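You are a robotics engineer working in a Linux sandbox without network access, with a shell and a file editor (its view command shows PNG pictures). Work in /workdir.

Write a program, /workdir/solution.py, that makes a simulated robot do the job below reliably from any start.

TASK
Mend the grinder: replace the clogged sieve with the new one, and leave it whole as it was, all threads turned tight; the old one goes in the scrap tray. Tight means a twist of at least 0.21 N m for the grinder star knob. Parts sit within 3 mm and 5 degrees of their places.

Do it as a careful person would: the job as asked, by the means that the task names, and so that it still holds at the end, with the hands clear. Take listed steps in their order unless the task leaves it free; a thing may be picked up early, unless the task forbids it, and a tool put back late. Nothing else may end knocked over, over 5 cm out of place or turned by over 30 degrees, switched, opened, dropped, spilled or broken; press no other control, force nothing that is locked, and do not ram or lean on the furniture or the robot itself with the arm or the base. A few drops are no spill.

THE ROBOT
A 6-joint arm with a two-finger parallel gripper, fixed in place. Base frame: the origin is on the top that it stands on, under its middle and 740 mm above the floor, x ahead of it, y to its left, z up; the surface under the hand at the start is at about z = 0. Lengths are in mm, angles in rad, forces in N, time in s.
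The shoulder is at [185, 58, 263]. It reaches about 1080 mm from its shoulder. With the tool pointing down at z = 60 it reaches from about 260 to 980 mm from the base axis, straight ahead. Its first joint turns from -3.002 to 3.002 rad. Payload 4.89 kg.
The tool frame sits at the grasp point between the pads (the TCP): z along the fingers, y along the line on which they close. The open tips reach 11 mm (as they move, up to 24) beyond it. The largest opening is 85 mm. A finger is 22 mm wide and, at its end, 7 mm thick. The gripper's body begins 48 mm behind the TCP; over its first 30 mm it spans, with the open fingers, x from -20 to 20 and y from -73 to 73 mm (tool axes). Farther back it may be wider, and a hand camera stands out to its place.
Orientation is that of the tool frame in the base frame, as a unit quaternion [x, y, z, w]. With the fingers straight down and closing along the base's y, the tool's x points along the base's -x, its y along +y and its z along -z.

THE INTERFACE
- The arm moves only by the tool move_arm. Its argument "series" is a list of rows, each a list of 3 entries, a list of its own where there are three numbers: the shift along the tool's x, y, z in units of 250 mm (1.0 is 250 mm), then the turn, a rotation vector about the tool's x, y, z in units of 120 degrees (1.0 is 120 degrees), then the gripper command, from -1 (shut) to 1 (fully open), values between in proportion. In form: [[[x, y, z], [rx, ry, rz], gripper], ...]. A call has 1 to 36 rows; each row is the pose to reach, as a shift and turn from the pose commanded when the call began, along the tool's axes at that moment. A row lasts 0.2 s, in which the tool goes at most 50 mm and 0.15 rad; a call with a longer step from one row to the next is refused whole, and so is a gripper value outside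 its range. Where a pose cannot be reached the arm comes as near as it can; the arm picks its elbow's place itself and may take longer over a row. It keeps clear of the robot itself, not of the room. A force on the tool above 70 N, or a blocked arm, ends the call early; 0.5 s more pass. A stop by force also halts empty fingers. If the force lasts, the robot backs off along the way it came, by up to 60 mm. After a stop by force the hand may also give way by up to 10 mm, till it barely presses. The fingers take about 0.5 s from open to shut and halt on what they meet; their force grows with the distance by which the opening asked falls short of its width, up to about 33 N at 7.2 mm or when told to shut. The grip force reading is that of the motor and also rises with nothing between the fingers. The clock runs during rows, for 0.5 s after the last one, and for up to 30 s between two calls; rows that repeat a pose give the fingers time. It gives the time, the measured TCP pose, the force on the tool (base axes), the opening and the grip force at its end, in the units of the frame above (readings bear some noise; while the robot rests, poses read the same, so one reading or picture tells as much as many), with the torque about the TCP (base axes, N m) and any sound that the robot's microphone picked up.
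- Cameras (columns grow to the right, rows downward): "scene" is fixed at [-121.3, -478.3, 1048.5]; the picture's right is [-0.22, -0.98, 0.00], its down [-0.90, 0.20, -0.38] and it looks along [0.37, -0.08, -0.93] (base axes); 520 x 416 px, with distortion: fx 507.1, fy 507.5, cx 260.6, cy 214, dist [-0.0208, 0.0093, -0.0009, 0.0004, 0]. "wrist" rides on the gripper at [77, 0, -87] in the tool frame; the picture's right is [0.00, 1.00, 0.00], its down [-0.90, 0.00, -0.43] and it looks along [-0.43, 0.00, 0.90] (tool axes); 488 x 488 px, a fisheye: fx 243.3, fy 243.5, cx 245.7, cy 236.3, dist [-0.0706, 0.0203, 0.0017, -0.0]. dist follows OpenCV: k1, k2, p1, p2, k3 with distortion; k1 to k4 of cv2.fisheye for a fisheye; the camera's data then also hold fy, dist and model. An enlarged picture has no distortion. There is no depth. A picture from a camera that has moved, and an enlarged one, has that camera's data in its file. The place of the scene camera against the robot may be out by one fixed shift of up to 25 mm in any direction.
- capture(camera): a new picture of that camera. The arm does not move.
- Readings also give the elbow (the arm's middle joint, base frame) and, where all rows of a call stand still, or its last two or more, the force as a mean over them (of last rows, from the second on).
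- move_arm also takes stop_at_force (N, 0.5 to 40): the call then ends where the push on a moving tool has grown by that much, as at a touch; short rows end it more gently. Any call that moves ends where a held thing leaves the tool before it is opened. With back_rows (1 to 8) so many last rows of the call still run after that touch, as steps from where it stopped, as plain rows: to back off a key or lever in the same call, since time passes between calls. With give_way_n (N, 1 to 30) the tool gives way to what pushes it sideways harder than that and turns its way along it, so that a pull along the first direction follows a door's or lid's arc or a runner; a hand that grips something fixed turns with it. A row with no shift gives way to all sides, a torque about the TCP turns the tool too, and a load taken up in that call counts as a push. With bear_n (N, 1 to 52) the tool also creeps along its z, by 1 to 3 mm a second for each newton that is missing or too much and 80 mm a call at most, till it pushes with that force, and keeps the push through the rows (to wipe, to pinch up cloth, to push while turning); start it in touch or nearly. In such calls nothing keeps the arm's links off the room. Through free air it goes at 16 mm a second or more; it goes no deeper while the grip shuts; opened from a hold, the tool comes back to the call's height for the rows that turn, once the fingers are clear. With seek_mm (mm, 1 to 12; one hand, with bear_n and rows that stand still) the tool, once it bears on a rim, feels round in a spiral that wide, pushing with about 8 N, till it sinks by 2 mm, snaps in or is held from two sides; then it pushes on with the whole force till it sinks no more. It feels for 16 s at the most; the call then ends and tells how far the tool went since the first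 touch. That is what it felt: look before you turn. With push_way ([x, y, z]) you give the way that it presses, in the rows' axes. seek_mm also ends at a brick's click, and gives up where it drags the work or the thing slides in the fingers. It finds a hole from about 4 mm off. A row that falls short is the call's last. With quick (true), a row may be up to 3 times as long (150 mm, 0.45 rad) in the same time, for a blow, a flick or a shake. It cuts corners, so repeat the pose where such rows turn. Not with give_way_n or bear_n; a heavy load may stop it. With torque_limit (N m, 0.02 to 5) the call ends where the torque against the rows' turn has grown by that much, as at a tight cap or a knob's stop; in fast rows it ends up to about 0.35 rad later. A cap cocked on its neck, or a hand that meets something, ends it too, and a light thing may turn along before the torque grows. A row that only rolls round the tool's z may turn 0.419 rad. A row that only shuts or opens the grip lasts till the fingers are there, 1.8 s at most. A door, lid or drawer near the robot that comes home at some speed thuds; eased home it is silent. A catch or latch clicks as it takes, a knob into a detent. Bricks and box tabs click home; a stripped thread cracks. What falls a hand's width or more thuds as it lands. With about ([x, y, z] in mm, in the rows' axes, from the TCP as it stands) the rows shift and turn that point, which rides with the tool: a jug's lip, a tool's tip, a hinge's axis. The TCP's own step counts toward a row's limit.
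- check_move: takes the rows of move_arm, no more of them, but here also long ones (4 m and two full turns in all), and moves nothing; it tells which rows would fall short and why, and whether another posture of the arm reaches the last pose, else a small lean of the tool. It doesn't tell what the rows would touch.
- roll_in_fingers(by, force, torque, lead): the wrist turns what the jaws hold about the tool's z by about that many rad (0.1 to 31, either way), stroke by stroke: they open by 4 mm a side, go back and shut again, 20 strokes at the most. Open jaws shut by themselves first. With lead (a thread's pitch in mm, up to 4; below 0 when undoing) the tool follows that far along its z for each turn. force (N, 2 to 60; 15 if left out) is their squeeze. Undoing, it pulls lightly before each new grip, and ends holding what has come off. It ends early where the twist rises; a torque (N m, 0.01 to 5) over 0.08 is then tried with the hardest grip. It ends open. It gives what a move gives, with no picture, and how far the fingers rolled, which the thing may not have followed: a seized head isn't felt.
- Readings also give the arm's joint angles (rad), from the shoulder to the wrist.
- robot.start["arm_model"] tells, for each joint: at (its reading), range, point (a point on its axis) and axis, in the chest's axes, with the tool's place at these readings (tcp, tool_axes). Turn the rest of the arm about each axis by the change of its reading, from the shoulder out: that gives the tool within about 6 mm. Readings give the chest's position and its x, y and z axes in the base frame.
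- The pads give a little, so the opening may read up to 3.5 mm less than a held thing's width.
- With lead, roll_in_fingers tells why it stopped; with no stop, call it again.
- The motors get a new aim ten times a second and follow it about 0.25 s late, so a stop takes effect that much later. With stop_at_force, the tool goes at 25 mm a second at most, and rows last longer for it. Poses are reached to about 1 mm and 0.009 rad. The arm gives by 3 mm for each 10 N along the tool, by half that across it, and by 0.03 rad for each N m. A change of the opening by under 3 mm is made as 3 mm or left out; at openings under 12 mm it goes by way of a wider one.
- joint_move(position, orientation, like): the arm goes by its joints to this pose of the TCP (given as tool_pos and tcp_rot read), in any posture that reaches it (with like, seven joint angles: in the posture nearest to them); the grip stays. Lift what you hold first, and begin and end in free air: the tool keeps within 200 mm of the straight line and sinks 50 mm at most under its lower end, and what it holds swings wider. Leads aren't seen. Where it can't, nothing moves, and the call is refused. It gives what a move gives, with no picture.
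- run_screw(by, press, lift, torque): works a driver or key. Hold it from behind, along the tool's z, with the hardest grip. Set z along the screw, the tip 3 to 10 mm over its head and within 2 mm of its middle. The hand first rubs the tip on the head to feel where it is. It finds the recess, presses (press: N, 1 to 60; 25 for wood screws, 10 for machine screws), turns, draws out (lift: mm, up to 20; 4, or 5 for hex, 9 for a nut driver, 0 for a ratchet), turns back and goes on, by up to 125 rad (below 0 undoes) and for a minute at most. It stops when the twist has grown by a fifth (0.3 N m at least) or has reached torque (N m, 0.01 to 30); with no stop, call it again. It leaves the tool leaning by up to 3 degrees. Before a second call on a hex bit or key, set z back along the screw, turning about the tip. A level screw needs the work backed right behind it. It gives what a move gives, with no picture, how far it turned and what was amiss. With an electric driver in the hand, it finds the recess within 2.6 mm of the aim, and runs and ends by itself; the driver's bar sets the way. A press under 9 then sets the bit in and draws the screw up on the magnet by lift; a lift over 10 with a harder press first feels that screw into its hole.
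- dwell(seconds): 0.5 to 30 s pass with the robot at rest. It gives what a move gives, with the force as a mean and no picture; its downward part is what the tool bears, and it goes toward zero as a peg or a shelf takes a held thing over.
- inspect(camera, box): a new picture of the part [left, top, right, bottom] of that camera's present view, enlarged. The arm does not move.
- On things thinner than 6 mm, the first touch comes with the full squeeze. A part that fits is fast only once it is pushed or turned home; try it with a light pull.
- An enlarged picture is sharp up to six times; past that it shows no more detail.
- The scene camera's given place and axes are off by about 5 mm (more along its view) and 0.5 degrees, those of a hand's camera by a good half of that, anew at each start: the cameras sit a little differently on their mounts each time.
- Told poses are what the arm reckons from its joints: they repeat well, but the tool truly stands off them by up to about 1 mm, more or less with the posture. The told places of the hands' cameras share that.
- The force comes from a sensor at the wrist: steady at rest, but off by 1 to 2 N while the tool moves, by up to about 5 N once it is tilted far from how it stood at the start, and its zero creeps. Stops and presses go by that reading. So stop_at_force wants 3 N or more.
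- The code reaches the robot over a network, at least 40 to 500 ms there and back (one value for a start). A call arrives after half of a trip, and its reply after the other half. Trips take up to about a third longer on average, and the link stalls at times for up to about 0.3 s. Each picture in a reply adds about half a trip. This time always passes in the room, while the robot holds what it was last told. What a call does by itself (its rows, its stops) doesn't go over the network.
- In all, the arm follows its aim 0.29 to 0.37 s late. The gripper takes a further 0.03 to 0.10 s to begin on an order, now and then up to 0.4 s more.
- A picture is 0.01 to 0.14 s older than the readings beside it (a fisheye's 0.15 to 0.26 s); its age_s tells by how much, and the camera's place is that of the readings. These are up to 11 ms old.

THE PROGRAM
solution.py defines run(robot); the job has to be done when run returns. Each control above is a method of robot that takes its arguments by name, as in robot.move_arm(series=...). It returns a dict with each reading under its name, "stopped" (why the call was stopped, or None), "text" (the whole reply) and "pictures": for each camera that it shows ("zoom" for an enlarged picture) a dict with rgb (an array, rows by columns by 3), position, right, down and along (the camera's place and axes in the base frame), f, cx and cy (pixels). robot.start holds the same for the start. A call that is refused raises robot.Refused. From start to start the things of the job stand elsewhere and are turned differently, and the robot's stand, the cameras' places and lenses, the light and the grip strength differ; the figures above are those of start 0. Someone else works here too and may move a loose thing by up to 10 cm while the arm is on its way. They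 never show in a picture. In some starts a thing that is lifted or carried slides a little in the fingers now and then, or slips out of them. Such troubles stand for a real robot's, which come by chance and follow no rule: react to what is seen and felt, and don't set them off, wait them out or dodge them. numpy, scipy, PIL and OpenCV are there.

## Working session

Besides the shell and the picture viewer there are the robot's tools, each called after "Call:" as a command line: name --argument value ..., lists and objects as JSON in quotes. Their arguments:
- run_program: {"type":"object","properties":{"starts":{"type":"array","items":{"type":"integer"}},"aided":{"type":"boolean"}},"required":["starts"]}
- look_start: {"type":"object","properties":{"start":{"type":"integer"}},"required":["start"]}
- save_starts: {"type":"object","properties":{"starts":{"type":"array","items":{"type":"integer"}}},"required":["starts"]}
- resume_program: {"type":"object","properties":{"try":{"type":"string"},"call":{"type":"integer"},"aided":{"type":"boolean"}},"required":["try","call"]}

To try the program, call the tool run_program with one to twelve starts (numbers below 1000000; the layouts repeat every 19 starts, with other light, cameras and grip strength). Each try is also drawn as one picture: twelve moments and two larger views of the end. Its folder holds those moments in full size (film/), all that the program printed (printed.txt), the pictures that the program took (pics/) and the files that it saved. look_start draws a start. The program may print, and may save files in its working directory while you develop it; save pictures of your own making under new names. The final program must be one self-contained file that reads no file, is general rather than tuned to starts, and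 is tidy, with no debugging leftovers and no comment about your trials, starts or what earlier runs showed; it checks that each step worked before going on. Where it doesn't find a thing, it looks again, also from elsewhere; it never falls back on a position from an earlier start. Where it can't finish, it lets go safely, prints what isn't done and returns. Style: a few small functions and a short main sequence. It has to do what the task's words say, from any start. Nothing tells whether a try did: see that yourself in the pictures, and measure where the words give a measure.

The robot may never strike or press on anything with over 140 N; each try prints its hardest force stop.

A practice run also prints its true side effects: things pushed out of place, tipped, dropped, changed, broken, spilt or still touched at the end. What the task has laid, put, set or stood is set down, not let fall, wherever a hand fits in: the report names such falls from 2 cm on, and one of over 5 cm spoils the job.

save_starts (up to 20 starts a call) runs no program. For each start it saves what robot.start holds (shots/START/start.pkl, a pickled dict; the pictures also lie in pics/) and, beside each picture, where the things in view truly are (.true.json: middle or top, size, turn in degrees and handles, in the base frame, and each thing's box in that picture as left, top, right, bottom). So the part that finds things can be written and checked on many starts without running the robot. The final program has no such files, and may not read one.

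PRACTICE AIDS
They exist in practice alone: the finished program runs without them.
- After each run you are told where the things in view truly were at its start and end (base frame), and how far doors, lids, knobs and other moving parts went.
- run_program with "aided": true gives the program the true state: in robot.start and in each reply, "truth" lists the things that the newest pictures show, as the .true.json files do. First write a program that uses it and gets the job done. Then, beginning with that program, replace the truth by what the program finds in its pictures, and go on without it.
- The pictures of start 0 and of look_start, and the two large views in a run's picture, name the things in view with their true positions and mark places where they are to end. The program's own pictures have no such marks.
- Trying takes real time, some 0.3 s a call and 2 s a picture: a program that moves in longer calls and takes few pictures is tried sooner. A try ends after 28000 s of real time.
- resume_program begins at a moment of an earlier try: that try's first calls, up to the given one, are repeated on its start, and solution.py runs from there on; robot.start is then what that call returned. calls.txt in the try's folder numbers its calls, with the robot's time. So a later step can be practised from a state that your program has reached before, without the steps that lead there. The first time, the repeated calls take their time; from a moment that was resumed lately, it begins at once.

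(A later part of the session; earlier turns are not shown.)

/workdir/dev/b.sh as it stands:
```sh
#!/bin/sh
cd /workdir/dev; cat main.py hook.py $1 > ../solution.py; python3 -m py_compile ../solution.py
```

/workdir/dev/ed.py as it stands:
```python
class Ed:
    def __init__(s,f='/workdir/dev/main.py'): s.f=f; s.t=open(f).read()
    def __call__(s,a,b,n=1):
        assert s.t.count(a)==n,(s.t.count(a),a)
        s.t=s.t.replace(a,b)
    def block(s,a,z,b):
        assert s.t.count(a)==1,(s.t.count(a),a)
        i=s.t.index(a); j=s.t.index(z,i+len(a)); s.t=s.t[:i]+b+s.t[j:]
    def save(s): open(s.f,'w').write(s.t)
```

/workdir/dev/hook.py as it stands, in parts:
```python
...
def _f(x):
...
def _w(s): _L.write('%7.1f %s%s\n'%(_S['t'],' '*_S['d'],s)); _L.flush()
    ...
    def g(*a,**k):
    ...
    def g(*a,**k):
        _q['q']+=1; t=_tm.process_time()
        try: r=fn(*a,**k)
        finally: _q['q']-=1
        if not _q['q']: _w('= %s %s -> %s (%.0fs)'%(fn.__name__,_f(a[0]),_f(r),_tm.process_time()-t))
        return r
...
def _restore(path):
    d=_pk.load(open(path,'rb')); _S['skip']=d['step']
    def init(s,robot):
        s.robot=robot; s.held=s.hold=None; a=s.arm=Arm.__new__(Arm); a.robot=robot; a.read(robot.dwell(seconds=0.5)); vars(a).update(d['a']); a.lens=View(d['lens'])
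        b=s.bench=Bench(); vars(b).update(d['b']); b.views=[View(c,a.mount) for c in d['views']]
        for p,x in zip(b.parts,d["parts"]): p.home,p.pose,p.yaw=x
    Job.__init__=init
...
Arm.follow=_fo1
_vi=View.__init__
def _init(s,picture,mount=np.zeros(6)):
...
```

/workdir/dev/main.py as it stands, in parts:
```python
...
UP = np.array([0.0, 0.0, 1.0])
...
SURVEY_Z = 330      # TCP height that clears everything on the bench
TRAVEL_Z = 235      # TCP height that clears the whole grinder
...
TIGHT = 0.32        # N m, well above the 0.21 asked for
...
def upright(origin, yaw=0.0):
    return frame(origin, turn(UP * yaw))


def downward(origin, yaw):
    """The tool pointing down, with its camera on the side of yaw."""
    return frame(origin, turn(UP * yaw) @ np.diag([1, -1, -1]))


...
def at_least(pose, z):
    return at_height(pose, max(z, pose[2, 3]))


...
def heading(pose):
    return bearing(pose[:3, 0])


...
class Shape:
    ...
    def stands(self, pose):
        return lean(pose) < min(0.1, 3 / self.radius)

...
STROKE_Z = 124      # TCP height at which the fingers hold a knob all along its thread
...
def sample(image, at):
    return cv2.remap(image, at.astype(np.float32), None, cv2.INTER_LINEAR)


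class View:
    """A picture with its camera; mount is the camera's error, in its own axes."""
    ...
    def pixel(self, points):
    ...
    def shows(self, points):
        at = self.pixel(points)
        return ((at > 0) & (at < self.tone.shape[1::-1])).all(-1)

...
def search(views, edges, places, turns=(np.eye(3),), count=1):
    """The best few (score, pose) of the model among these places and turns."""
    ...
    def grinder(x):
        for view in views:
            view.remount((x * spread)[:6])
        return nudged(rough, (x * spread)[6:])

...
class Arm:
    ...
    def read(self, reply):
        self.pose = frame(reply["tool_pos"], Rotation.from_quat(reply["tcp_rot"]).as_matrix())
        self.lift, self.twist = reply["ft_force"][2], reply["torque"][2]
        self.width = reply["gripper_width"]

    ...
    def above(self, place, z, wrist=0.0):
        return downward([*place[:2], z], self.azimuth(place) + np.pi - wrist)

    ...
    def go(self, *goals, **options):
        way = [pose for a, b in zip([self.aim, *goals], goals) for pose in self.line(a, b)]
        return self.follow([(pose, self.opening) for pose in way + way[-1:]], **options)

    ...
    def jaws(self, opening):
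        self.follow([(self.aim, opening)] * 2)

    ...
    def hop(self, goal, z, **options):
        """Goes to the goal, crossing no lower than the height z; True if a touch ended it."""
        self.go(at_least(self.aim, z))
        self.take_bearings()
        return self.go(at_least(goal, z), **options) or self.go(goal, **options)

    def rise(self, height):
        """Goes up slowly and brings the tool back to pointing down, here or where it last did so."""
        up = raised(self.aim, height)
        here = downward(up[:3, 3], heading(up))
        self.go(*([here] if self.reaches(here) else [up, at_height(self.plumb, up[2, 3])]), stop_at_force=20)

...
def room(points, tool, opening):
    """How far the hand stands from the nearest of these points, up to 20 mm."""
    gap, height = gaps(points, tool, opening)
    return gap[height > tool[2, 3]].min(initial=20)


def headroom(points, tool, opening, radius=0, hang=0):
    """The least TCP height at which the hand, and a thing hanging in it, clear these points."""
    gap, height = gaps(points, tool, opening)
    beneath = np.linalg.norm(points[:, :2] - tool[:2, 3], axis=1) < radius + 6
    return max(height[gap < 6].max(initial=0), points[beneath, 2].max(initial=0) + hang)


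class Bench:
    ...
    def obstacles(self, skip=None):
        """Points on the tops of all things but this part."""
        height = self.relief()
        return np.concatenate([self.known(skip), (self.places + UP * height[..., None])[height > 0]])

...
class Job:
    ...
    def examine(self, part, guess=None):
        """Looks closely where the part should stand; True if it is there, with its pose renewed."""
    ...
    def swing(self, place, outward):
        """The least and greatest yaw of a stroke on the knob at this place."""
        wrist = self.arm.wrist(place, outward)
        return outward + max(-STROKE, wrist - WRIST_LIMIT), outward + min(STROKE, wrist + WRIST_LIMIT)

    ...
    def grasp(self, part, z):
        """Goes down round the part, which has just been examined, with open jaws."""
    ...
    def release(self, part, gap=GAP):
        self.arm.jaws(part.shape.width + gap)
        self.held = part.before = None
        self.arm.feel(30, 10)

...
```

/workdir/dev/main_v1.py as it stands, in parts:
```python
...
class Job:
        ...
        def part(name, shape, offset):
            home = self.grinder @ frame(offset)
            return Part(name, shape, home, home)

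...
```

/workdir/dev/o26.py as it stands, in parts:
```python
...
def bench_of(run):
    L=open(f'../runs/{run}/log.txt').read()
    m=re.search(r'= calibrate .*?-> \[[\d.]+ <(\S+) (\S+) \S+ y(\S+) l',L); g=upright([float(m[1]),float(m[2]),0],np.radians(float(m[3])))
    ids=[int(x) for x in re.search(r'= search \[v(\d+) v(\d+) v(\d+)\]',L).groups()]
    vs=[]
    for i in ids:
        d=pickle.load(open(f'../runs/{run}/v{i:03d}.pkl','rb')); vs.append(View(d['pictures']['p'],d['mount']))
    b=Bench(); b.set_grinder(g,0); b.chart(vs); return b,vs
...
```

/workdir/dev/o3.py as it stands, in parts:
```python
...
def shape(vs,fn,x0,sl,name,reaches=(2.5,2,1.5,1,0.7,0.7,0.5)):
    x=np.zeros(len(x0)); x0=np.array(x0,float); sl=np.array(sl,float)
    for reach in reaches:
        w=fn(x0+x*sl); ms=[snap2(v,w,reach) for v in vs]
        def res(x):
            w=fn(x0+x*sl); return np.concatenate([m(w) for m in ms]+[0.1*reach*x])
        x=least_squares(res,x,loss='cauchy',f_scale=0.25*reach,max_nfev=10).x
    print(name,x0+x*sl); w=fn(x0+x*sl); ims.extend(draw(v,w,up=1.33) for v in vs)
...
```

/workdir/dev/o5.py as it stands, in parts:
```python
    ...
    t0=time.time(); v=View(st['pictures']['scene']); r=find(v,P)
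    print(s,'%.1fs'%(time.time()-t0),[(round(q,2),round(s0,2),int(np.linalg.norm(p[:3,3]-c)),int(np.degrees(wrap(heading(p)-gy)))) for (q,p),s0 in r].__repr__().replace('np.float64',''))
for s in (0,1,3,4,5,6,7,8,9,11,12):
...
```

View /workdir/dev/a.png

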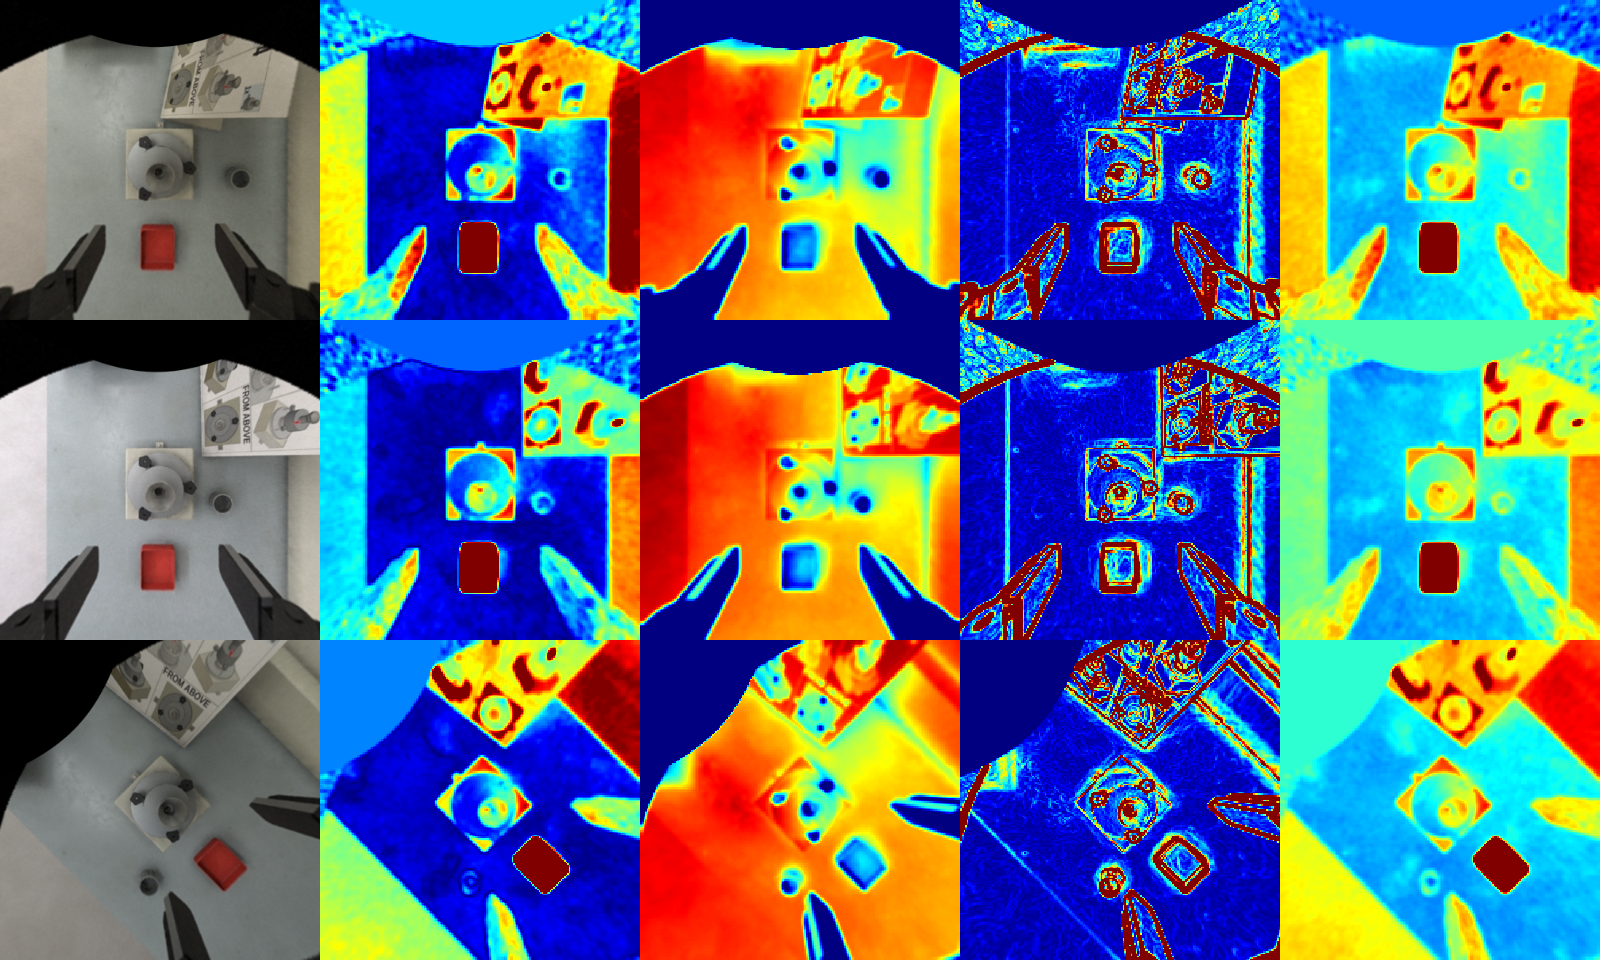

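```bash
cd /workdir/dev; cat > o28.py <<'E'
import sys,glob,os
import main
from o26 import *
from multiprocessing import Pool
cv2.setNumThreads(1)
def variant(k,dark=0.7):
    def bare_bench(view, places, middle):
        at = view.pixel(places)
        tone = cv2.blur(sample(view.tone, at), (3, 3))
        light = tone.mean(2)
        hue = tone - light[..., None]
        around = (np.abs(np.linalg.norm(places - middle, axis=2) - 200) < 50) & view.shows(places)
        shade = np.median(light[around]) - light
        plain = (sample(view.steepness, at) < 0.025) & (shade < dark)
        plain &= np.linalg.norm(hue - np.median(hue[around & plain], 0), axis=2) < 0.027 + k * np.maximum(shade, 0)
        _, patch, stats, _ = cv2.connectedComponentsWithStats(np.uint8(plain), connectivity=4)
        return plain & (stats[patch, cv2.CC_STAT_AREA] > 600)
    return bare_bench
def one(run):
    out=[]
    for k in (0,0.06,0.1):
        main.bare_bench=variant(k)
        try: b,vs=bench_of(run)
        except Exception as e: return None
        x,y,_=np.moveaxis((b.places-b.axis)@b.grinder[:3,:3],2,0)
        back=(x>-60)&(x<250)&(y>130)&(y<330)
        L=open(f'../runs/{run}/log.txt').read()
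        m=re.search(r'= search \[v\d+ v\d+ v\d+\] -> \[\[\S+ <(\S+) (\S+)',L); p=np.array([float(m[1]),float(m[2]),0])
        ob=b.obstacles(); rm=max(room(ob,at_least(t,min(headroom(ob,t,85)+15,235)),85) for t in [downward(p+UP*95,a) for a in np.arange(24)*np.pi/12])
        hd=min(headroom(ob,t,85) for t in [downward(p+UP*95,a) for a in np.arange(24)*np.pi/12])
        out.append((b.bare[y<-380].mean(),b.bare[y>420].mean(),b.bare[back].mean(),hd))
    return run,np.array(out)
if __name__=='__main__':
    runs={}
    for f in sorted(glob.glob('../runs/*/log.txt')):
        r=f.split('/')[2]
        if int(r[:3])>=20 and os.path.exists(f'../runs/{r}/v013.pkl') and '= calibrate' in open(f).read(): runs[r.split('start')[1]]=r
    with Pool(2) as P: R=[r for r in P.map(one,list(runs.values())) if r]
    A=np.array([r[1] for r in R]); print(len(R))
    np.set_printoptions(precision=3,suppress=True,linewidth=150)
    for i,n in enumerate(('floor','wall','back','headroom')):
        for k in range(3):
            o=np.argsort(A[:,k,i]*(1 if n=='back' else -1))[:6]; print(n,k,'mean %.3f'%A[:,k,i].mean(),[(R[j][0].split('start')[1],round(A[j,k,i],2)) for j in o])
E
python3 o28.py 2>&1 | sed 's/np.float64//g'
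```

```text
65
floor 0 mean 0.000 [('12', (0.0)), ('14', (0.0)), ('3', (0.0)), ('4', (0.0)), ('6', (0.0)), ('9', (0.0))]
floor 1 mean 0.000 [('12', (0.0)), ('14', (0.0)), ('3', (0.0)), ('4', (0.0)), ('6', (0.0)), ('9', (0.0))]
floor 2 mean 0.000 [('12', (0.0)), ('14', (0.0)), ('3', (0.0)), ('4', (0.0)), ('6', (0.0)), ('9', (0.0))]
wall 0 mean 0.000 [('138', (0.01)), ('119', (0.0)), ('12', (0.0)), ('14', (0.0)), ('6', (0.0)), ('9', (0.0))]
wall 1 mean 0.001 [('138', (0.01)), ('13', (0.01)), ('5', (0.01)), ('108', (0.01)), ('119', (0.0)), ('9', (0.0))]
wall 2 mean 0.001 [('138', (0.01)), ('13', (0.01)), ('5', (0.01)), ('108', (0.01)), ('141', (0.01)), ('119', (0.0))]
back 0 mean 0.920 [('100', (0.69)), ('119', (0.7)), ('130', (0.7)), ('5', (0.7)), ('138', (0.71)), ('146', (0.74))]
back 1 mean 0.951 [('119', (0.7)), ('100', (0.71)), ('138', (0.71)), ('5', (0.73)), ('8', (0.83)), ('103', (0.86))]
back 2 mean 0.952 [('119', (0.7)), ('100', (0.71)), ('138', (0.71)), ('5', (0.73)), ('8', (0.85)), ('103', (0.86))]
headroom 0 mean 125.030 [('146', (411.5)), ('130', (315.38)), ('138', (138.17)), ('5', (137.3)), ('119', (136.87)), ('100', (135.12))]
headroom 1 mean 115.175 [('138', (138.17)), ('5', (137.3)), ('119', (136.44)), ('100', (135.12)), ('112', (131.99)), ('139', (131.08))]
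headroom 2 mean 115.142 [('138', (138.17)), ('5', (137.3)), ('119', (136.44)), ('100', (135.12)), ('112', (131.99)), ('139', (131.08))]
```

```bash
cd /workdir/dev; python3 - <<'E'
from ed import Ed
e=Ed()
e('''    plain = (sample(view.steepness, at) < 0.025) & (light > np.median(light[around]) - 0.7)
    plain &= np.linalg.norm(hue - np.median(hue[around & plain], 0), axis=2) < 0.027
''','''    shade = np.maximum(np.median(light[around]) - light, 0)
    plain = (sample(view.steepness, at) < 0.025) & (shade < 0.7)
    plain &= np.linalg.norm(hue - np.median(hue[around & plain], 0), axis=2) < 0.027 + 0.07 * shade
''')
e('''        if shape.stands(pose):
            return float(self.examine(part, upright(pose[:3, 3], heading(part.pose)))), part.pose
''','''        if shape.stands(pose):
            pose = upright(pose[:3, 3], heading(part.pose))
            if score > shape.likeness + CERTAIN:
                part.pose = pose
            return float(self.examine(part, pose)), part.pose
''')
e('''            if score < part.shape.likeness + 0.12:''','''            if score < part.shape.likeness + CERTAIN:''')
e('''WRIST_LIMIT = 3.0
''','''CERTAIN = 0.12      # by which a match that leaves no doubt exceeds the least that will do
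WRIST_LIMIT = 3.0
''')
e.save()
E
sh b.sh
cat > o29.py <<'E'
# margins of the thresholds over recent logs
import re,glob,sys,numpy as np,collections
D=collections.defaultdict(list)
for f in sorted(sum([glob.glob(f'../runs/{p}_start*/log.txt') for p in sys.argv[1:]],[])):
    s=f.split('start')[1][:-8]; L=open(f).read().split('\n')
    for i,l in enumerate(L):
        m=re.search(r'= calibrate .*?-> \[([\d.]+) .*?> \[(.*?)\]',l)
        if m: D['calib'].append((float(m[1]),s)); D['-|mount z|'].append((-abs(float(m[2].split(',')[2])),s))
        if '= sight_grinder' in l: D['above'].append((float(re.search(r'\[\[([\d.]+)',L[i-1])[1]),s))
        m=re.search(r'> (examine|measure_hold)  (\D+?)\d?@<\S+ \S+ (\S+)',l)
        if m:
            sc=None
            for k in L[i+1:i+12]:
                r=re.search(r'= refine .*?-> \[([-\d.]+)',k)
                if r: sc=float(r[1])
                if '= examine' in k:
                    if 'True' in k: D[f'ex {m[2][-6:]} '+('home' if float(m[3])>50 else 'off')].append((sc,s))
                    break
                if m[1]!='examine' and sc is not None and 'refine' not in k: D[f'hold {m[2][-6:]}'].append((sc,s)); break
for k in sorted(D): v=sorted(D[k]); print(k,len(v),'med',v[len(v)//2][0],v[:5])
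E
python3 o29.py 025 028 035 041
```

```text
-|mount z| 47 med -2.836 [(-10.906, '146'), (-8.819, '126'), (-7.401, '103'), (-6.266, '125'), (-5.984, '138')]
above 47 med 0.65 [(0.49, '146'), (0.56, '121'), (0.57, '126'), (0.58, '100'), (0.59, '119')]
calib 47 med 0.45 [(0.43, '100'), (0.44, '105'), (0.44, '133'), (0.44, '142'), (0.45, '101')]
ex  knob  home 546 med 0.87 [(0.7, '132'), (0.71, '132'), (0.71, '133'), (0.72, '100'), (0.72, '124')]
ex  knob  off 282 med 0.9 [(0.71, '109'), (0.73, '109'), (0.77, '109'), (0.78, '104'), (0.8, '104')]
ex  sieve home 138 med 0.79 [(0.66, '131'), (0.67, '142'), (0.68, '105'), (0.68, '111'), (0.68, '117')]
ex  sieve off 138 med 0.86 [(0.71, '136'), (0.72, '136'), (0.74, '101'), (0.74, '117'), (0.76, '104')]
ex cover home 137 med 0.44 [(0.35, '100'), (0.38, '124'), (0.39, '132'), (0.39, '140'), (0.4, '100')]
ex cover off 95 med 0.69 [(0.6, '105'), (0.61, '111'), (0.62, '105'), (0.62, '105'), (0.62, '124')]
ex throat home 135 med 0.98 [(0.95, '103'), (0.96, '103'), (0.96, '103'), (0.96, '105'), (0.96, '108')]
ex throat off 94 med 0.98 [(0.92, '136'), (0.94, '117'), (0.94, '117'), (0.94, '123'), (0.94, '136')]
hold  knob  136 med 0.88 [(0.71, '105'), (0.76, '122'), (0.78, '108'), (0.79, '121'), (0.8, '103')]
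hold  sieve 45 med 0.77 [(0.7, '132'), (0.71, '140'), (0.72, '102'), (0.72, '103'), (0.72, '125')]
hold cover 45 med 0.36 [(0.27, '137'), (0.3, '125'), (0.3, '140'), (0.3, '144'), (0.31, '106')]
hold throat 45 med 0.65 [(0.58, '122'), (0.58, '134'), (0.59, '147'), (0.61, '142'), (0.62, '102')]
```

```bash
cd /workdir/dev; cat > o30.py <<'E'
import re,glob,sys,numpy as np,collections
D=collections.defaultdict(list)
for f in sorted(glob.glob('../runs/0[2-4]*_start*/log.txt')):
    s=f.split('/')[2].replace('start',''); L=open(f).read().split('\n')
    if int(s[:3])<24: continue
    for i,l in enumerate(L):
        m=re.search(r'> (examine)  (\D+?)\d?@',l)
        if m:
            sc=None
            for k in L[i+1:i+12]:
                r=re.search(r'= refine .*?-> \[([-\d.]+) <\S+ \S+ (\S+)',k)
                if r: sc=float(r[1]); z=float(r[2])
                if '= examine' in k:
                    if 'False' in k and sc is not None: D[f'{m[2][-6:]} '+('high' if z>50 else 'low')].append((sc,s))
                    break
for k in sorted(D): v=sorted(D[k])[::-1]; print(k,len(v),'med',v[len(v)//2][0],v[:9])
E
python3 o30.py
```

```text
 knob  low 8 med 0.08 [(0.37, '035_130'), (0.28, '035_130'), (0.27, '035_130'), (0.2, '035_130'), (0.08, '026_14'), (0.05, '041_145'), (0.05, '035_130'), (0.01, '035_130')]
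 sieve high 17 med 0.14 [(0.42, '024_16'), (0.22, '033_0'), (0.19, '041_146'), (0.18, '033_0'), (0.18, '033_0'), (0.16, '041_146'), (0.15, '033_0'), (0.14, '033_0'), (0.14, '033_0')]
 sieve low 14 med 0.1 [(0.21, '033_0'), (0.2, '033_0'), (0.19, '033_0'), (0.18, '033_0'), (0.17, '033_0'), (0.14, '033_0'), (0.12, '033_0'), (0.1, '033_0'), (0.09, '026_11')]
cover high 2 med 0.35 [(0.36, '033_1'), (0.35, '033_1')]
cover low 6 med 0.17 [(0.37, '033_9'), (0.35, '033_9'), (0.21, '025_105'), (0.17, '025_100'), (0.06, '041_141'), (0.04, '025_111')]
```

```bash
cd /workdir/dev; python3 - <<'E'
from ed import Ed
e=Ed()
e('socket=26, match=0.62,','socket=26, match=0.55,')
e('socket=20, match=0.3,','socket=20, match=0.28,')
e('''                if score > 0.38:
''','''                if score > 0.36:
''')
e('''                    if score > 0.42:
''','''                    if score > 0.36:
''')
e('for z in range(-12, 13, 4)])','for z in range(-16, 17, 4)])')
e.save()
E
sh b.sh
```

```text
(no output)
```

Call:
run_program --starts '[148,149,150,151,152,153,154,155,156,157,158,165]'

```text
start 148: the program ran to its end; ended at 2049 s after 867 calls; force stops 0; side effects: none; picture: runs/042_start148/film.png
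truly, at the start (base frame, mm): new sieve middle [809.0, -212.0, 17.0], turned -12.0 degrees; grinder cover middle [590.0, -268.0, 128.0], turned -180.0 degrees; grinder star knob middle [590.0, -323.0, 101.0], turned -180.0 degrees; grinder star knob middle [651.0, -218.0, 101.0], turned -180.0 degrees; grinder star knob middle [529.0, -218.0, 101.0], turned -180.0 degrees; scrap tray top [330.0, -248.0, 4.0], turned -180.0 degrees
truly, at the end (base frame, mm): feed throat middle [590.0, -252.0, 124.0], turned 178.0 degrees; grinder cover middle [590.0, -267.0, 128.0], turned -180.0 degrees; grinder star knob middle [590.0, -323.0, 100.0], turned 70.0 degrees; grinder star knob middle [651.0, -218.0, 100.0], turned 155.0 degrees; grinder star knob middle [529.0, -218.0, 100.0], turned 167.0 degrees; clogged sieve middle [329.0, -247.0, 21.0], turned 180.0 degrees; scrap tray top [330.0, -248.0, 4.0], turned -180.0 degrees; scrap tray middle [330.0, -248.0, 14.0], turned -180.0 degrees
1449 #657 pick the star knob 2 is not in the fingers
The grinder is mended.
end 2048.8 calls 867 real 925

start 149: the program ran to its end; ended at 1990 s after 821 calls; force stops 0; side effects: none; picture: runs/042_start149/film.png
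truly, at the start (base frame, mm): new sieve middle [398.0, -606.0, 17.0], turned 155.0 degrees; feed throat middle [203.0, -560.0, 124.0], turned -90.0 degrees; grinder cover middle [218.0, -560.0, 128.0], turned -90.0 degrees; grinder star knob middle [273.0, -560.0, 101.0], turned -90.0 degrees; grinder star knob middle [168.0, -499.0, 101.0], turned -90.0 degrees; grinder star knob middle [168.0, -621.0, 101.0], turned -90.0 degrees; scrap tray top [198.0, -820.0, 4.0], turned -90.0 degrees
truly, at the end (base frame, mm): feed throat middle [203.0, -561.0, 124.0], turned -90.0 degrees; grinder cover middle [217.0, -560.0, 128.0], turned -90.0 degrees; grinder star knob middle [273.0, -560.0, 100.0], turned 68.0 degrees; grinder star knob middle [168.0, -499.0, 100.0], turned 78.0 degrees; grinder star knob middle [168.0, -621.0, 100.0], turned -63.0 degrees; clogged sieve middle [197.0, -821.0, 21.0], turned -90.0 degrees; scrap tray top [198.0, -820.0, 4.0], turned -90.0 degrees; scrap tray middle [198.0, -820.0, 14.0], turned -90.0 degrees
The grinder is mended.
end 1989.6 calls 821 real 854

start 150: the program ran to its end; ended at 1814 s after 790 calls; force stops 0; side effects: none; picture: runs/042_start150/film.png
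truly, at the start (base frame, mm): new sieve middle [839.0, -120.0, 17.0], turned 130.0 degrees; feed throat middle [590.0, -253.0, 124.0], turned -180.0 degrees; grinder cover middle [590.0, -268.0, 128.0], turned -180.0 degrees; grinder star knob middle [590.0, -323.0, 101.0], turned -180.0 degrees; grinder star knob middle [651.0, -218.0, 101.0], turned -180.0 degrees; grinder star knob middle [529.0, -218.0, 101.0], turned -180.0 degrees; scrap tray top [330.0, -248.0, 4.0], turned -180.0 degrees; scrap tray middle [330.0, -248.0, 14.0], turned -180.0 degrees
truly, at the end (base frame, mm): feed throat middle [590.0, -253.0, 124.0], turned -180.0 degrees; grinder cover middle [590.0, -268.0, 128.0], turned -180.0 degrees; grinder star knob middle [590.0, -323.0, 100.0], turned 100.0 degrees; grinder star knob middle [651.0, -218.0, 100.0], turned -148.0 degrees; grinder star knob middle [529.0, -218.0, 100.0], turned -131.0 degrees; clogged sieve middle [331.0, -247.0, 21.0], turned -180.0 degrees; scrap tray top [330.0, -248.0, 4.0], turned -180.0 degrees; scrap tray middle [330.0, -248.0, 14.0], turned -180.0 degrees
The grinder is mended.
end 1814.0 calls 790 real 831

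start 151: the program ran to its end; ended at 1816 s after 789 calls; force stops 0; side effects: none; picture: runs/042_start151/film.png
truly, at the start (base frame, mm): new sieve middle [465.0, -290.0, 17.0], turned 121.0 degrees; grinder cover middle [621.0, -242.0, 128.0], turned -45.0 degrees; grinder star knob middle [660.0, -203.0, 101.0], turned -45.0 degrees; grinder star knob middle [543.0, -234.0, 101.0], turned -45.0 degrees; grinder star knob middle [628.0, -320.0, 101.0], turned -45.0 degrees; scrap tray top [791.0, -440.0, 4.0], turned -45.0 degrees; leaflet middle [537.0, 117.0, 133.0], turned -43.0 degrees
truly, at the end (base frame, mm): feed throat middle [611.0, -252.0, 124.0], turned -45.0 degrees; grinder cover middle [621.0, -242.0, 128.0], turned -45.0 degrees; grinder star knob middle [660.0, -203.0, 100.0], turned 178.0 degrees; grinder star knob middle [543.0, -234.0, 100.0], turned -53.0 degrees; grinder star knob middle [628.0, -320.0, 100.0], turned -175.0 degrees; clogged sieve middle [790.0, -440.0, 21.0], turned -45.0 degrees; scrap tray top [791.0, -440.0, 4.0], turned -45.0 degrees; scrap tray middle [791.0, -440.0, 14.0], turned -45.0 degrees
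The grinder is mended.
end 1815.9 calls 789 real 836

start 152: the program ran to its end; ended at 2064 s after 819 calls; force stops 0; side effects: none; picture: runs/042_start152/film.png
truly, at the start (base frame, mm): new sieve middle [400.0, -652.0, 17.0], turned 114.0 degrees; grinder cover middle [268.0, -610.0, 128.0], turned -90.0 degrees; grinder star knob middle [218.0, -549.0, 101.0], turned -90.0 degrees; grinder star knob middle [218.0, -671.0, 101.0], turned -90.0 degrees; scrap tray top [248.0, -870.0, 4.0], turned -90.0 degrees
truly, at the end (base frame, mm): feed throat middle [253.0, -611.0, 124.0], turned -90.0 degrees; grinder cover middle [268.0, -610.0, 128.0], turned -90.0 degrees; grinder star knob middle [218.0, -671.0, 100.0], turned -2.0 degrees; clogged sieve middle [247.0, -870.0, 21.0], turned -91.0 degrees; scrap tray top [248.0, -870.0, 4.0], turned -90.0 degrees; scrap tray middle [248.0, -870.0, 14.0], turned -90.0 degrees
The grinder is mended.
end 2063.4 calls 819 real 861

start 153: the program ran to its end; ended at 2034 s after 813 calls; force stops 0; side effects: none; picture: runs/042_start153/film.png
truly, at the start (base frame, mm): new sieve middle [475.0, -111.0, 17.0], turned -14.0 degrees; feed throat middle [610.0, -252.0, 124.0], turned -45.0 degrees; grinder cover middle [621.0, -242.0, 128.0], turned -45.0 degrees; grinder star knob middle [660.0, -203.0, 101.0], turned -45.0 degrees; grinder star knob middle [543.0, -234.0, 101.0], turned -45.0 degrees; grinder star knob middle [628.0, -320.0, 101.0], turned -45.0 degrees; scrap tray top [791.0, -440.0, 4.0], turned -45.0 degrees; leaflet middle [618.0, 113.0, 133.0], turned -42.0 degrees
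truly, at the end (base frame, mm): feed throat middle [611.0, -253.0, 124.0], turned -46.0 degrees; grinder cover middle [621.0, -242.0, 128.0], turned -45.0 degrees; grinder star knob middle [628.0, -320.0, 100.0], turned -55.0 degrees; clogged sieve middle [790.0, -442.0, 21.0], turned -45.0 degrees; scrap tray top [791.0, -440.0, 4.0], turned -45.0 degrees; scrap tray middle [791.0, -440.0, 14.0], turned -45.0 degrees
The grinder is mended.
end 2033.4 calls 813 real 860

start 154: the program ran to its end; ended at 2129 s after 855 calls; force stops 0; side effects: none; picture: runs/042_start154/film.png
truly, at the start (base frame, mm): new sieve middle [481.0, 88.0, 17.0], turned -158.0 degrees; feed throat middle [610.0, 153.0, 124.0], turned 0.0 degrees; grinder cover middle [610.0, 168.0, 128.0], turned 0.0 degrees; grinder star knob middle [610.0, 223.0, 101.0], turned 0.0 degrees; grinder star knob middle [549.0, 118.0, 101.0], turned 0.0 degrees; grinder star knob middle [671.0, 118.0, 101.0], turned 0.0 degrees; scrap tray top [870.0, 148.0, 4.0], turned 0.0 degrees; leaflet middle [353.0, 369.0, 133.0], turned -1.0 degrees
truly, at the end (base frame, mm): feed throat middle [609.0, 153.0, 124.0], turned -1.0 degrees; grinder cover middle [610.0, 168.0, 128.0], turned 0.0 degrees; grinder star knob middle [610.0, 223.0, 100.0], turned 48.0 degrees; grinder star knob middle [549.0, 118.0, 100.0], turned 76.0 degrees; grinder star knob middle [671.0, 118.0, 100.0], turned 164.0 degrees; clogged sieve middle [870.0, 147.0, 21.0], turned 0.0 degrees; scrap tray top [870.0, 148.0, 4.0], turned 0.0 degrees; scrap tray middle [870.0, 148.0, 14.0], turned 0.0 degrees; leaflet middle [353.0, 369.0, 133.0], turned -1.0 degrees
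1520 #649 pick the star knob 2 is not in the fingers
The grinder is mended.
end 2128.7 calls 855 real 905

start 155: the program ran to its end; ended at 2269 s after 972 calls; force stops 0; side effects: none; picture: runs/042_start155/film.png
truly, at the start (base frame, mm): new sieve middle [256.0, -263.0, 17.0], turned 65.0 degrees; feed throat middle [203.0, -510.0, 124.0], turned -90.0 degrees; grinder cover middle [218.0, -510.0, 128.0], turned -90.0 degrees; grinder star knob middle [273.0, -510.0, 101.0], turned -90.0 degrees; grinder star knob middle [168.0, -449.0, 101.0], turned -90.0 degrees; grinder star knob middle [168.0, -571.0, 101.0], turned -90.0 degrees; scrap tray top [198.0, -770.0, 4.0], turned -90.0 degrees; scrap tray middle [198.0, -770.0, 14.0], turned -90.0 degrees
truly, at the end (base frame, mm): feed throat middle [204.0, -511.0, 124.0], turned -90.0 degrees; grinder cover middle [218.0, -510.0, 128.0], turned -90.0 degrees; grinder star knob middle [273.0, -510.0, 100.0], turned -85.0 degrees; grinder star knob middle [168.0, -449.0, 100.0], turned -55.0 degrees; grinder star knob middle [168.0, -571.0, 100.0], turned -57.0 degrees; clogged sieve middle [197.0, -770.0, 21.0], turned -109.0 degrees; scrap tray top [198.0, -770.0, 4.0], turned -90.0 degrees; scrap tray middle [198.0, -770.0, 14.0], turned -90.0 degrees
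998 #423 carry stopped in row 7: the held thing left the tool; the commande
The grinder is mended.
end 2269.3 calls 971 real 980

start 156: the program ran to its end; ended at 1865 s after 779 calls; force stops 0; side effects: none; picture: runs/042_start156/film.png
truly, at the start (base frame, mm): new sieve middle [221.0, -400.0, 17.0], turned 174.0 degrees; feed throat middle [253.0, -610.0, 124.0], turned -90.0 degrees; grinder cover middle [268.0, -610.0, 128.0], turned -90.0 degrees; grinder star knob middle [323.0, -610.0, 101.0], turned -90.0 degrees; grinder star knob middle [218.0, -549.0, 101.0], turned -90.0 degrees; grinder star knob middle [218.0, -671.0, 101.0], turned -90.0 degrees; scrap tray top [248.0, -870.0, 4.0], turned -90.0 degrees; leaflet middle [535.0, -351.0, 133.0], turned -91.0 degrees
truly, at the end (base frame, mm): feed throat middle [253.0, -610.0, 124.0], turned -90.0 degrees; grinder cover middle [268.0, -611.0, 128.0], turned -90.0 degrees; grinder star knob middle [218.0, -549.0, 100.0], turned 106.0 degrees; grinder star knob middle [218.0, -671.0, 100.0], turned -94.0 degrees; clogged sieve middle [247.0, -871.0, 21.0], turned -90.0 degrees; scrap tray top [248.0, -870.0, 4.0], turned -90.0 degrees; scrap tray middle [248.0, -870.0, 14.0], turned -90.0 degrees
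The grinder is mended.
end 1864.6 calls 779 real 843

start 157: the program ran to its end; ended at 2136 s after 811 calls; force stops 0; side effects: none; picture: runs/042_start157/film.png
truly, at the start (base frame, mm): new sieve middle [291.0, -298.0, 17.0], turned -119.0 degrees; feed throat middle [253.0, -610.0, 124.0], turned -90.0 degrees; grinder cover middle [268.0, -610.0, 128.0], turned -90.0 degrees; grinder star knob middle [323.0, -610.0, 101.0], turned -90.0 degrees; grinder star knob middle [218.0, -549.0, 101.0], turned -90.0 degrees; grinder star knob middle [218.0, -671.0, 101.0], turned -90.0 degrees; scrap tray top [248.0, -870.0, 4.0], turned -90.0 degrees
truly, at the end (base frame, mm): feed throat middle [253.0, -611.0, 124.0], turned -90.0 degrees; grinder cover middle [267.0, -611.0, 128.0], turned -90.0 degrees; grinder star knob middle [218.0, -549.0, 100.0], turned 93.0 degrees; grinder star knob middle [218.0, -671.0, 100.0], turned -118.0 degrees; clogged sieve middle [247.0, -870.0, 21.0], turned -85.0 degrees; scrap tray top [248.0, -870.0, 4.0], turned -90.0 degrees; scrap tray middle [248.0, -870.0, 14.0], turned -90.0 degrees; leaflet middle [513.0, -439.0, 133.0], turned -90.0 degrees
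The grinder is mended.
end 2135.7 calls 811 real 921

start 158: the program ran to its end; ended at 1970 s after 788 calls; force stops 0; side effects: none; picture: runs/042_start158/film.png
truly, at the start (base frame, mm): new sieve middle [234.0, -371.0, 17.0], turned -105.0 degrees; feed throat middle [540.0, -323.0, 124.0], turned -45.0 degrees; grinder cover middle [550.0, -313.0, 128.0], turned -45.0 degrees; grinder star knob middle [589.0, -274.0, 101.0], turned -45.0 degrees; grinder star knob middle [472.0, -305.0, 101.0], turned -45.0 degrees; grinder star knob middle [558.0, -391.0, 101.0], turned -45.0 degrees; scrap tray top [720.0, -511.0, 4.0], turned -45.0 degrees
truly, at the end (base frame, mm): feed throat middle [540.0, -324.0, 124.0], turned -46.0 degrees; grinder cover middle [551.0, -313.0, 128.0], turned -45.0 degrees; grinder star knob middle [589.0, -274.0, 100.0], turned -4.0 degrees; grinder star knob middle [558.0, -391.0, 100.0], turned 15.0 degrees; clogged sieve middle [719.0, -510.0, 21.0], turned -44.0 degrees; scrap tray top [720.0, -511.0, 4.0], turned -45.0 degrees; scrap tray middle [720.0, -511.0, 14.0], turned -45.0 degrees
The grinder is mended.
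end 1969.8 calls 788 real 857

start 165: the program ran to its end; ended at 2028 s after 843 calls; force stops 0; side effects: none; picture: runs/042_start165/film.png
truly, at the start (base frame, mm): new sieve middle [438.0, -609.0, 17.0], turned -25.0 degrees; grinder cover middle [218.0, -560.0, 128.0], turned -90.0 degrees; grinder star knob middle [273.0, -560.0, 101.0], turned -90.0 degrees; grinder star knob middle [168.0, -499.0, 101.0], turned -90.0 degrees; grinder star knob middle [168.0, -621.0, 101.0], turned -90.0 degrees; scrap tray top [198.0, -820.0, 4.0], turned -90.0 degrees; leaflet middle [341.0, -244.0, 133.0], turned -102.0 degrees
truly, at the end (base frame, mm): feed throat middle [203.0, -560.0, 124.0], turned -90.0 degrees; grinder cover middle [218.0, -560.0, 128.0], turned -90.0 degrees; grinder star knob middle [273.0, -560.0, 100.0], turned -65.0 degrees; grinder star knob middle [168.0, -499.0, 100.0], turned -64.0 degrees; grinder star knob middle [168.0, -621.0, 100.0], turned -36.0 degrees; clogged sieve middle [198.0, -823.0, 21.0], turned -90.0 degrees; scrap tray top [198.0, -820.0, 4.0], turned -90.0 degrees; scrap tray middle [198.0, -820.0, 14.0], turned -90.0 degrees
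The grinder is mended.
end 2028.4 calls 843 real 890
```

```bash
cd /workdir; grep STATE runs/042_start152/log.txt | tail -1; N=$(grep STATE runs/042_start152/log.txt | tail -1 | awk '{print $3}'); cat > dev/t8.py <<E

_restore('/workdir/runs/042_start152/state$N.pkl')
_wd=Job.withdraw
def _test(s):
    arm=s.arm
    for knob in s.bench.knobs:
        print(s.examine(knob),_f(knob)); low,high=s.swing(knob.home[:3,3],knob.yaw); s.grasp(knob,STROKE_Z)
        place=arm.aim[:3,3]; arm.go(downward(place,low)); zero=arm.twist; arm.jaws(0); T=[]
        for yaw in np.linspace(low,high,25)[1:]:
            arm.go(downward(place,yaw)); T.append(round(arm.twist-zero,2))
        print(T); s.release(knob,7)
    _wd(s)
Job.withdraw=_test
E
sh dev/b.sh t8.py; echo $N
```

```text
 1820.2 STATE 743 step 13 fasten star knob 3
743
```

Call:
resume_program --try "042_start152" --call 743

```text
start 152: the program ran to its end; ended at 2261 s after 202 calls; force stops 0; side effects: none; picture: runs/043_start152/film.png
truly, at the start (base frame, mm): new sieve middle [400.0, -652.0, 17.0], turned 114.0 degrees; grinder cover middle [268.0, -610.0, 128.0], turned -90.0 degrees; grinder star knob middle [218.0, -549.0, 101.0], turned -90.0 degrees; grinder star knob middle [218.0, -671.0, 101.0], turned -90.0 degrees; scrap tray top [248.0, -870.0, 4.0], turned -90.0 degrees
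truly, at the end (base frame, mm): feed throat middle [253.0, -611.0, 124.0], turned -90.0 degrees; grinder cover middle [268.0, -610.0, 128.0], turned -90.0 degrees; grinder star knob middle [323.0, -610.0, 101.0], turned 46.0 degrees; grinder star knob middle [218.0, -549.0, 101.0], turned 33.0 degrees; grinder star knob middle [218.0, -671.0, 101.0], turned 46.0 degrees; clogged sieve middle [247.0, -870.0, 21.0], turned -91.0 degrees; scrap tray top [248.0, -870.0, 4.0], turned -90.0 degrees; scrap tray middle [248.0, -870.0, 14.0], turned -90.0 degrees
The grinder is mended.
True star knob 1@<217.4 -548.4 90.7 y-66.4 l0.0>
[-0.26, -0.28, -0.21, -0.23, -0.16, -0.16, -0.13, -0.22, -0.19, -0.03, -0.1, -0.12, -0.02, -0.05, -0.04, -0.05, -0.06, -0.03, -0.03, -0.02, -0.05, 0.0, 0.0, 0.02]
True star knob 2@<322.7 -609.4 90.8 y-124.4 l0.0>
[-0.34, -0.29, -0.25, -0.19, -0.2, -0.18, -0.14, -0.16, -0.11, -0.12, -0.06, -0.08, -0.06, -0.07, -0.06, -0.04, -0.04, -0.02, -0.03, -0.02, -0.01, -0.02, -0.02, -0.02]
True star knob 3@<217.1 -670.1 90.6 y-125.4 l0.0>
[-0.17, -0.12, -0.22, -0.2, -0.17, -0.25, -0.19, -0.1, -0.14, -0.08, -0.04, -0.05, -0.1, -0.04, -0.11, -0.07, -0.01, -0.05, 0.01, 0.0, -0.05, -0.06, -0.05, -0.05]
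end 2261.2 calls 202 real 177
```

```bash
cd /workdir; cat > dev/t8.py <<E

_restore('/workdir/runs/042_start152/state743.pkl')
_wd=Job.withdraw
def _test(s):
    arm=s.arm
    for knob in s.bench.knobs[::-1]:
        print(s.examine(knob),_f(knob)); low,high=s.swing(knob.home[:3,3],knob.yaw); s.grasp(knob,STROKE_Z)
        place=arm.aim[:3,3]
        for k in range(2):
            arm.jaws(37); arm.go(downward(place,high)); zero=arm.twist
            Z=[s.robot.dwell(seconds=1)['torque'][2] for _ in range(3)]
            arm.jaws(0); T=[]; print('zero',zero,Z,'shut',arm.twist,round(arm.width,1))
            for yaw in np.linspace(high,low,17)[1:]:
                arm.go(downward(place,yaw)); T.append('%d/%d'%(100*arm.twist,100*s.robot.dwell(seconds=1)['torque'][2])+('!' if 'crack' in _S['text'] else ''))
            print(' '.join(T),'w',arm.width)
        s.release(knob,7); print(s.examine(knob),_f(knob))
    _wd(s)
Job.withdraw=_test
E
sh dev/b.sh t8.py; grep -B1 -A1 "> wring" runs/042_start152/log.txt | cut -c1-170 | grep -v "> wring"
```

```text
 1544.3   #643 move {'torque_limit': 0.3} p[217.6, -548.6, 123.8] F[-1.2, -1.7, 0.1] T-0.32 w29.6 stopped in row 35: the torque grew by the amount asked; the  
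 1545.9    #644 move  p[217.6, -548.6, 123.7] F[0.6, 0.3, -0.2] T-0.02 w36.8  
--
 1793.0   #724 move {'torque_limit': 0.3} p[322.8, -609.9, 123.9] F[0.7, -0.5, 0.6] T-0.25 w30.7 stopped in row 35: the torque grew by the amount asked; the  
 1794.6    #725 move  p[322.8, -609.9, 123.9] F[0.2, -0.2, -0.3] T0.01 w36.8  
--
 2034.5   #801 move {'torque_limit': 0.3} p[218.0, -670.4, 124.4] F[1.4, -2.6, 0.1] T-0.26 w29.6 stopped in row 36: the torque grew by the amount asked; the  
 2036.1    #802 move  p[218.0, -670.5, 124.4] F[0.7, -2.0, -0.3] T-0.01 w36.8  
```

Call:
resume_program --try "042_start152" --call 743

```text
start 152: the program ran to its end; ended at 2562 s after 372 calls; force stops 0; side effects: none; picture: runs/044_start152/film.png
truly, at the start (base frame, mm): new sieve middle [400.0, -652.0, 17.0], turned 114.0 degrees; grinder cover middle [268.0, -610.0, 128.0], turned -90.0 degrees; grinder star knob middle [218.0, -549.0, 101.0], turned -90.0 degrees; grinder star knob middle [218.0, -671.0, 101.0], turned -90.0 degrees; scrap tray top [248.0, -870.0, 4.0], turned -90.0 degrees
truly, at the end (base frame, mm): feed throat middle [253.0, -611.0, 124.0], turned -90.0 degrees; grinder cover middle [268.0, -610.0, 128.0], turned -90.0 degrees; grinder star knob middle [218.0, -549.0, 100.0], turned -30.0 degrees; grinder star knob middle [218.0, -671.0, 100.0], turned -23.0 degrees; clogged sieve middle [247.0, -870.0, 21.0], turned -91.0 degrees; scrap tray top [248.0, -870.0, 4.0], turned -90.0 degrees; leaflet middle [474.0, -296.0, 133.0], turned -97.0 degrees; scrap tray middle [248.0, -870.0, 14.0], turned -90.0 degrees
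The grinder is mended.
True star knob 3@<217.3 -670.3 90.3 y-125.9 l0.0>
zero -0.01 [-0.01, 0.0, 0.0] shut -0.14 30.7
18/3 8/-6 9/-3 12/15 24/12 39/12 44/8 38/6 42/34 45/20 54/25 56/20 49/15 24/15 36/20 36/7 w 30.7
zero -0.01 [-0.01, -0.01, -0.01] shut 0.13 29.9
53/15 47/27 39/16 38/20 26/-3 2/-8 21/-2 19/-2 17/-12 2/-24 25/3 31/27 42/27 42/14 44/17 41/15 w 30.7
True star knob 3@<217.1 -670.1 90.8 y-149.4 l0.0>
True star knob 2@<322.7 -609.3 90.6 y-124.5 l0.0>
zero -0.01 [-0.01, -0.03, -0.01] shut 0.02 30.7
33/11 32/14 28/15 22/5 21/5 13/1 5/-4 28/-2 30/11 41/15 39/12 46/24 37/27 50/35 45/32 56/16 w 29.9
zero 0.0 [0.0, 0.0, 0.01] shut -0.14 29.9
15/-11 38/18 49/28 51/30 40/20 41/16 43/14 31/18 26/9 25/11 14/8 0/-9 19/-9 5/-14 12/7 43/13 w 29.6
True star knob 2@<322.7 -609.4 90.6 y-146.9 l0.0>
True star knob 1@<217.4 -548.4 90.9 y-66.0 l0.0>
zero 0.0 [0.0, 0.01, 0.01] shut -0.06 30.7
23/8 19/5 10/-6 30/-3 36/25 40/21 48/22 56/33 51/34 49/37 48/12 36/23 42/24 44/19 25/1 15/-6 w 30.7
zero 0.0 [0.01, -0.01, 0.0] shut 0.13 30.7
49/26 39/7 33/16 28/3 19/9 23/-8 20/1 3/-7 20/-9 41/11 31/6 53/12 49/12 42/2 46/18 28/10 w 30.7
True star knob 1@<217.6 -548.4 90.5 y-84.4 l0.0>
end 2562.1 calls 372 real 364
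```

```bash
cd /workdir/dev; python3 - <<'E'
from ed import Ed
e=Ed()
e('''TIGHT = 0.32        # N m, well above the 0.21 asked for
''','''TIGHT = 0.32        # N m, well above the 0.21 asked for
FIRM = 0.42         # N m, beyond which a knob is turned no further
''')
e('''        """Turns the knob on in small steps; True once it stands a steady twist of TIGHT."""''','''        """Turns the knob on in small steps while the twist grows; True if it stood a steady twist of TIGHT."""''')
e('''        zero = arm.twist
''','''        zero, peak = arm.twist, 0
''')
e('''            if arm.twist - zero > TIGHT:
                return True
        return False
''','''            twist = arm.twist - zero
            peak = max(peak, twist)
            if twist > FIRM or peak > max(twist, TIGHT):
                break
        return peak > TIGHT
''')
e('''            arm.rise(max(TRAVEL_Z + 40 - arm.pose[2, 3], 0))
''','''            arm.rise(max(TRAVEL_Z - arm.pose[2, 3], 0))
            if self.bench.axis is not None:
                arm.hop(arm.above(self.bench.axis, SURVEY_Z), SURVEY_Z)
''')
e.save()
E
python3 - <<'E'
t=open('/workdir/dev/hook.py').read()
if '_wr0' not in t:
    t=t.replace("_vi=View.__init__","""_wr0=Job.wring
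def _wr1(s,*a):
    T=[]; g=s.arm.go
    def go(*p,**k): r=g(*p,**k); T.append(int(100*s.arm.twist)); return r
    s.arm.go=go
    try: return _wr0(s,*a)
    finally: del s.arm.go; _w('twists %s'%T)
Job.wring=_wr1
_vi=View.__init__""")
    open('/workdir/dev/hook.py','w').write(t)
E
sh b.sh; cp main.py main_v4.py
```

```text
(no output)
```

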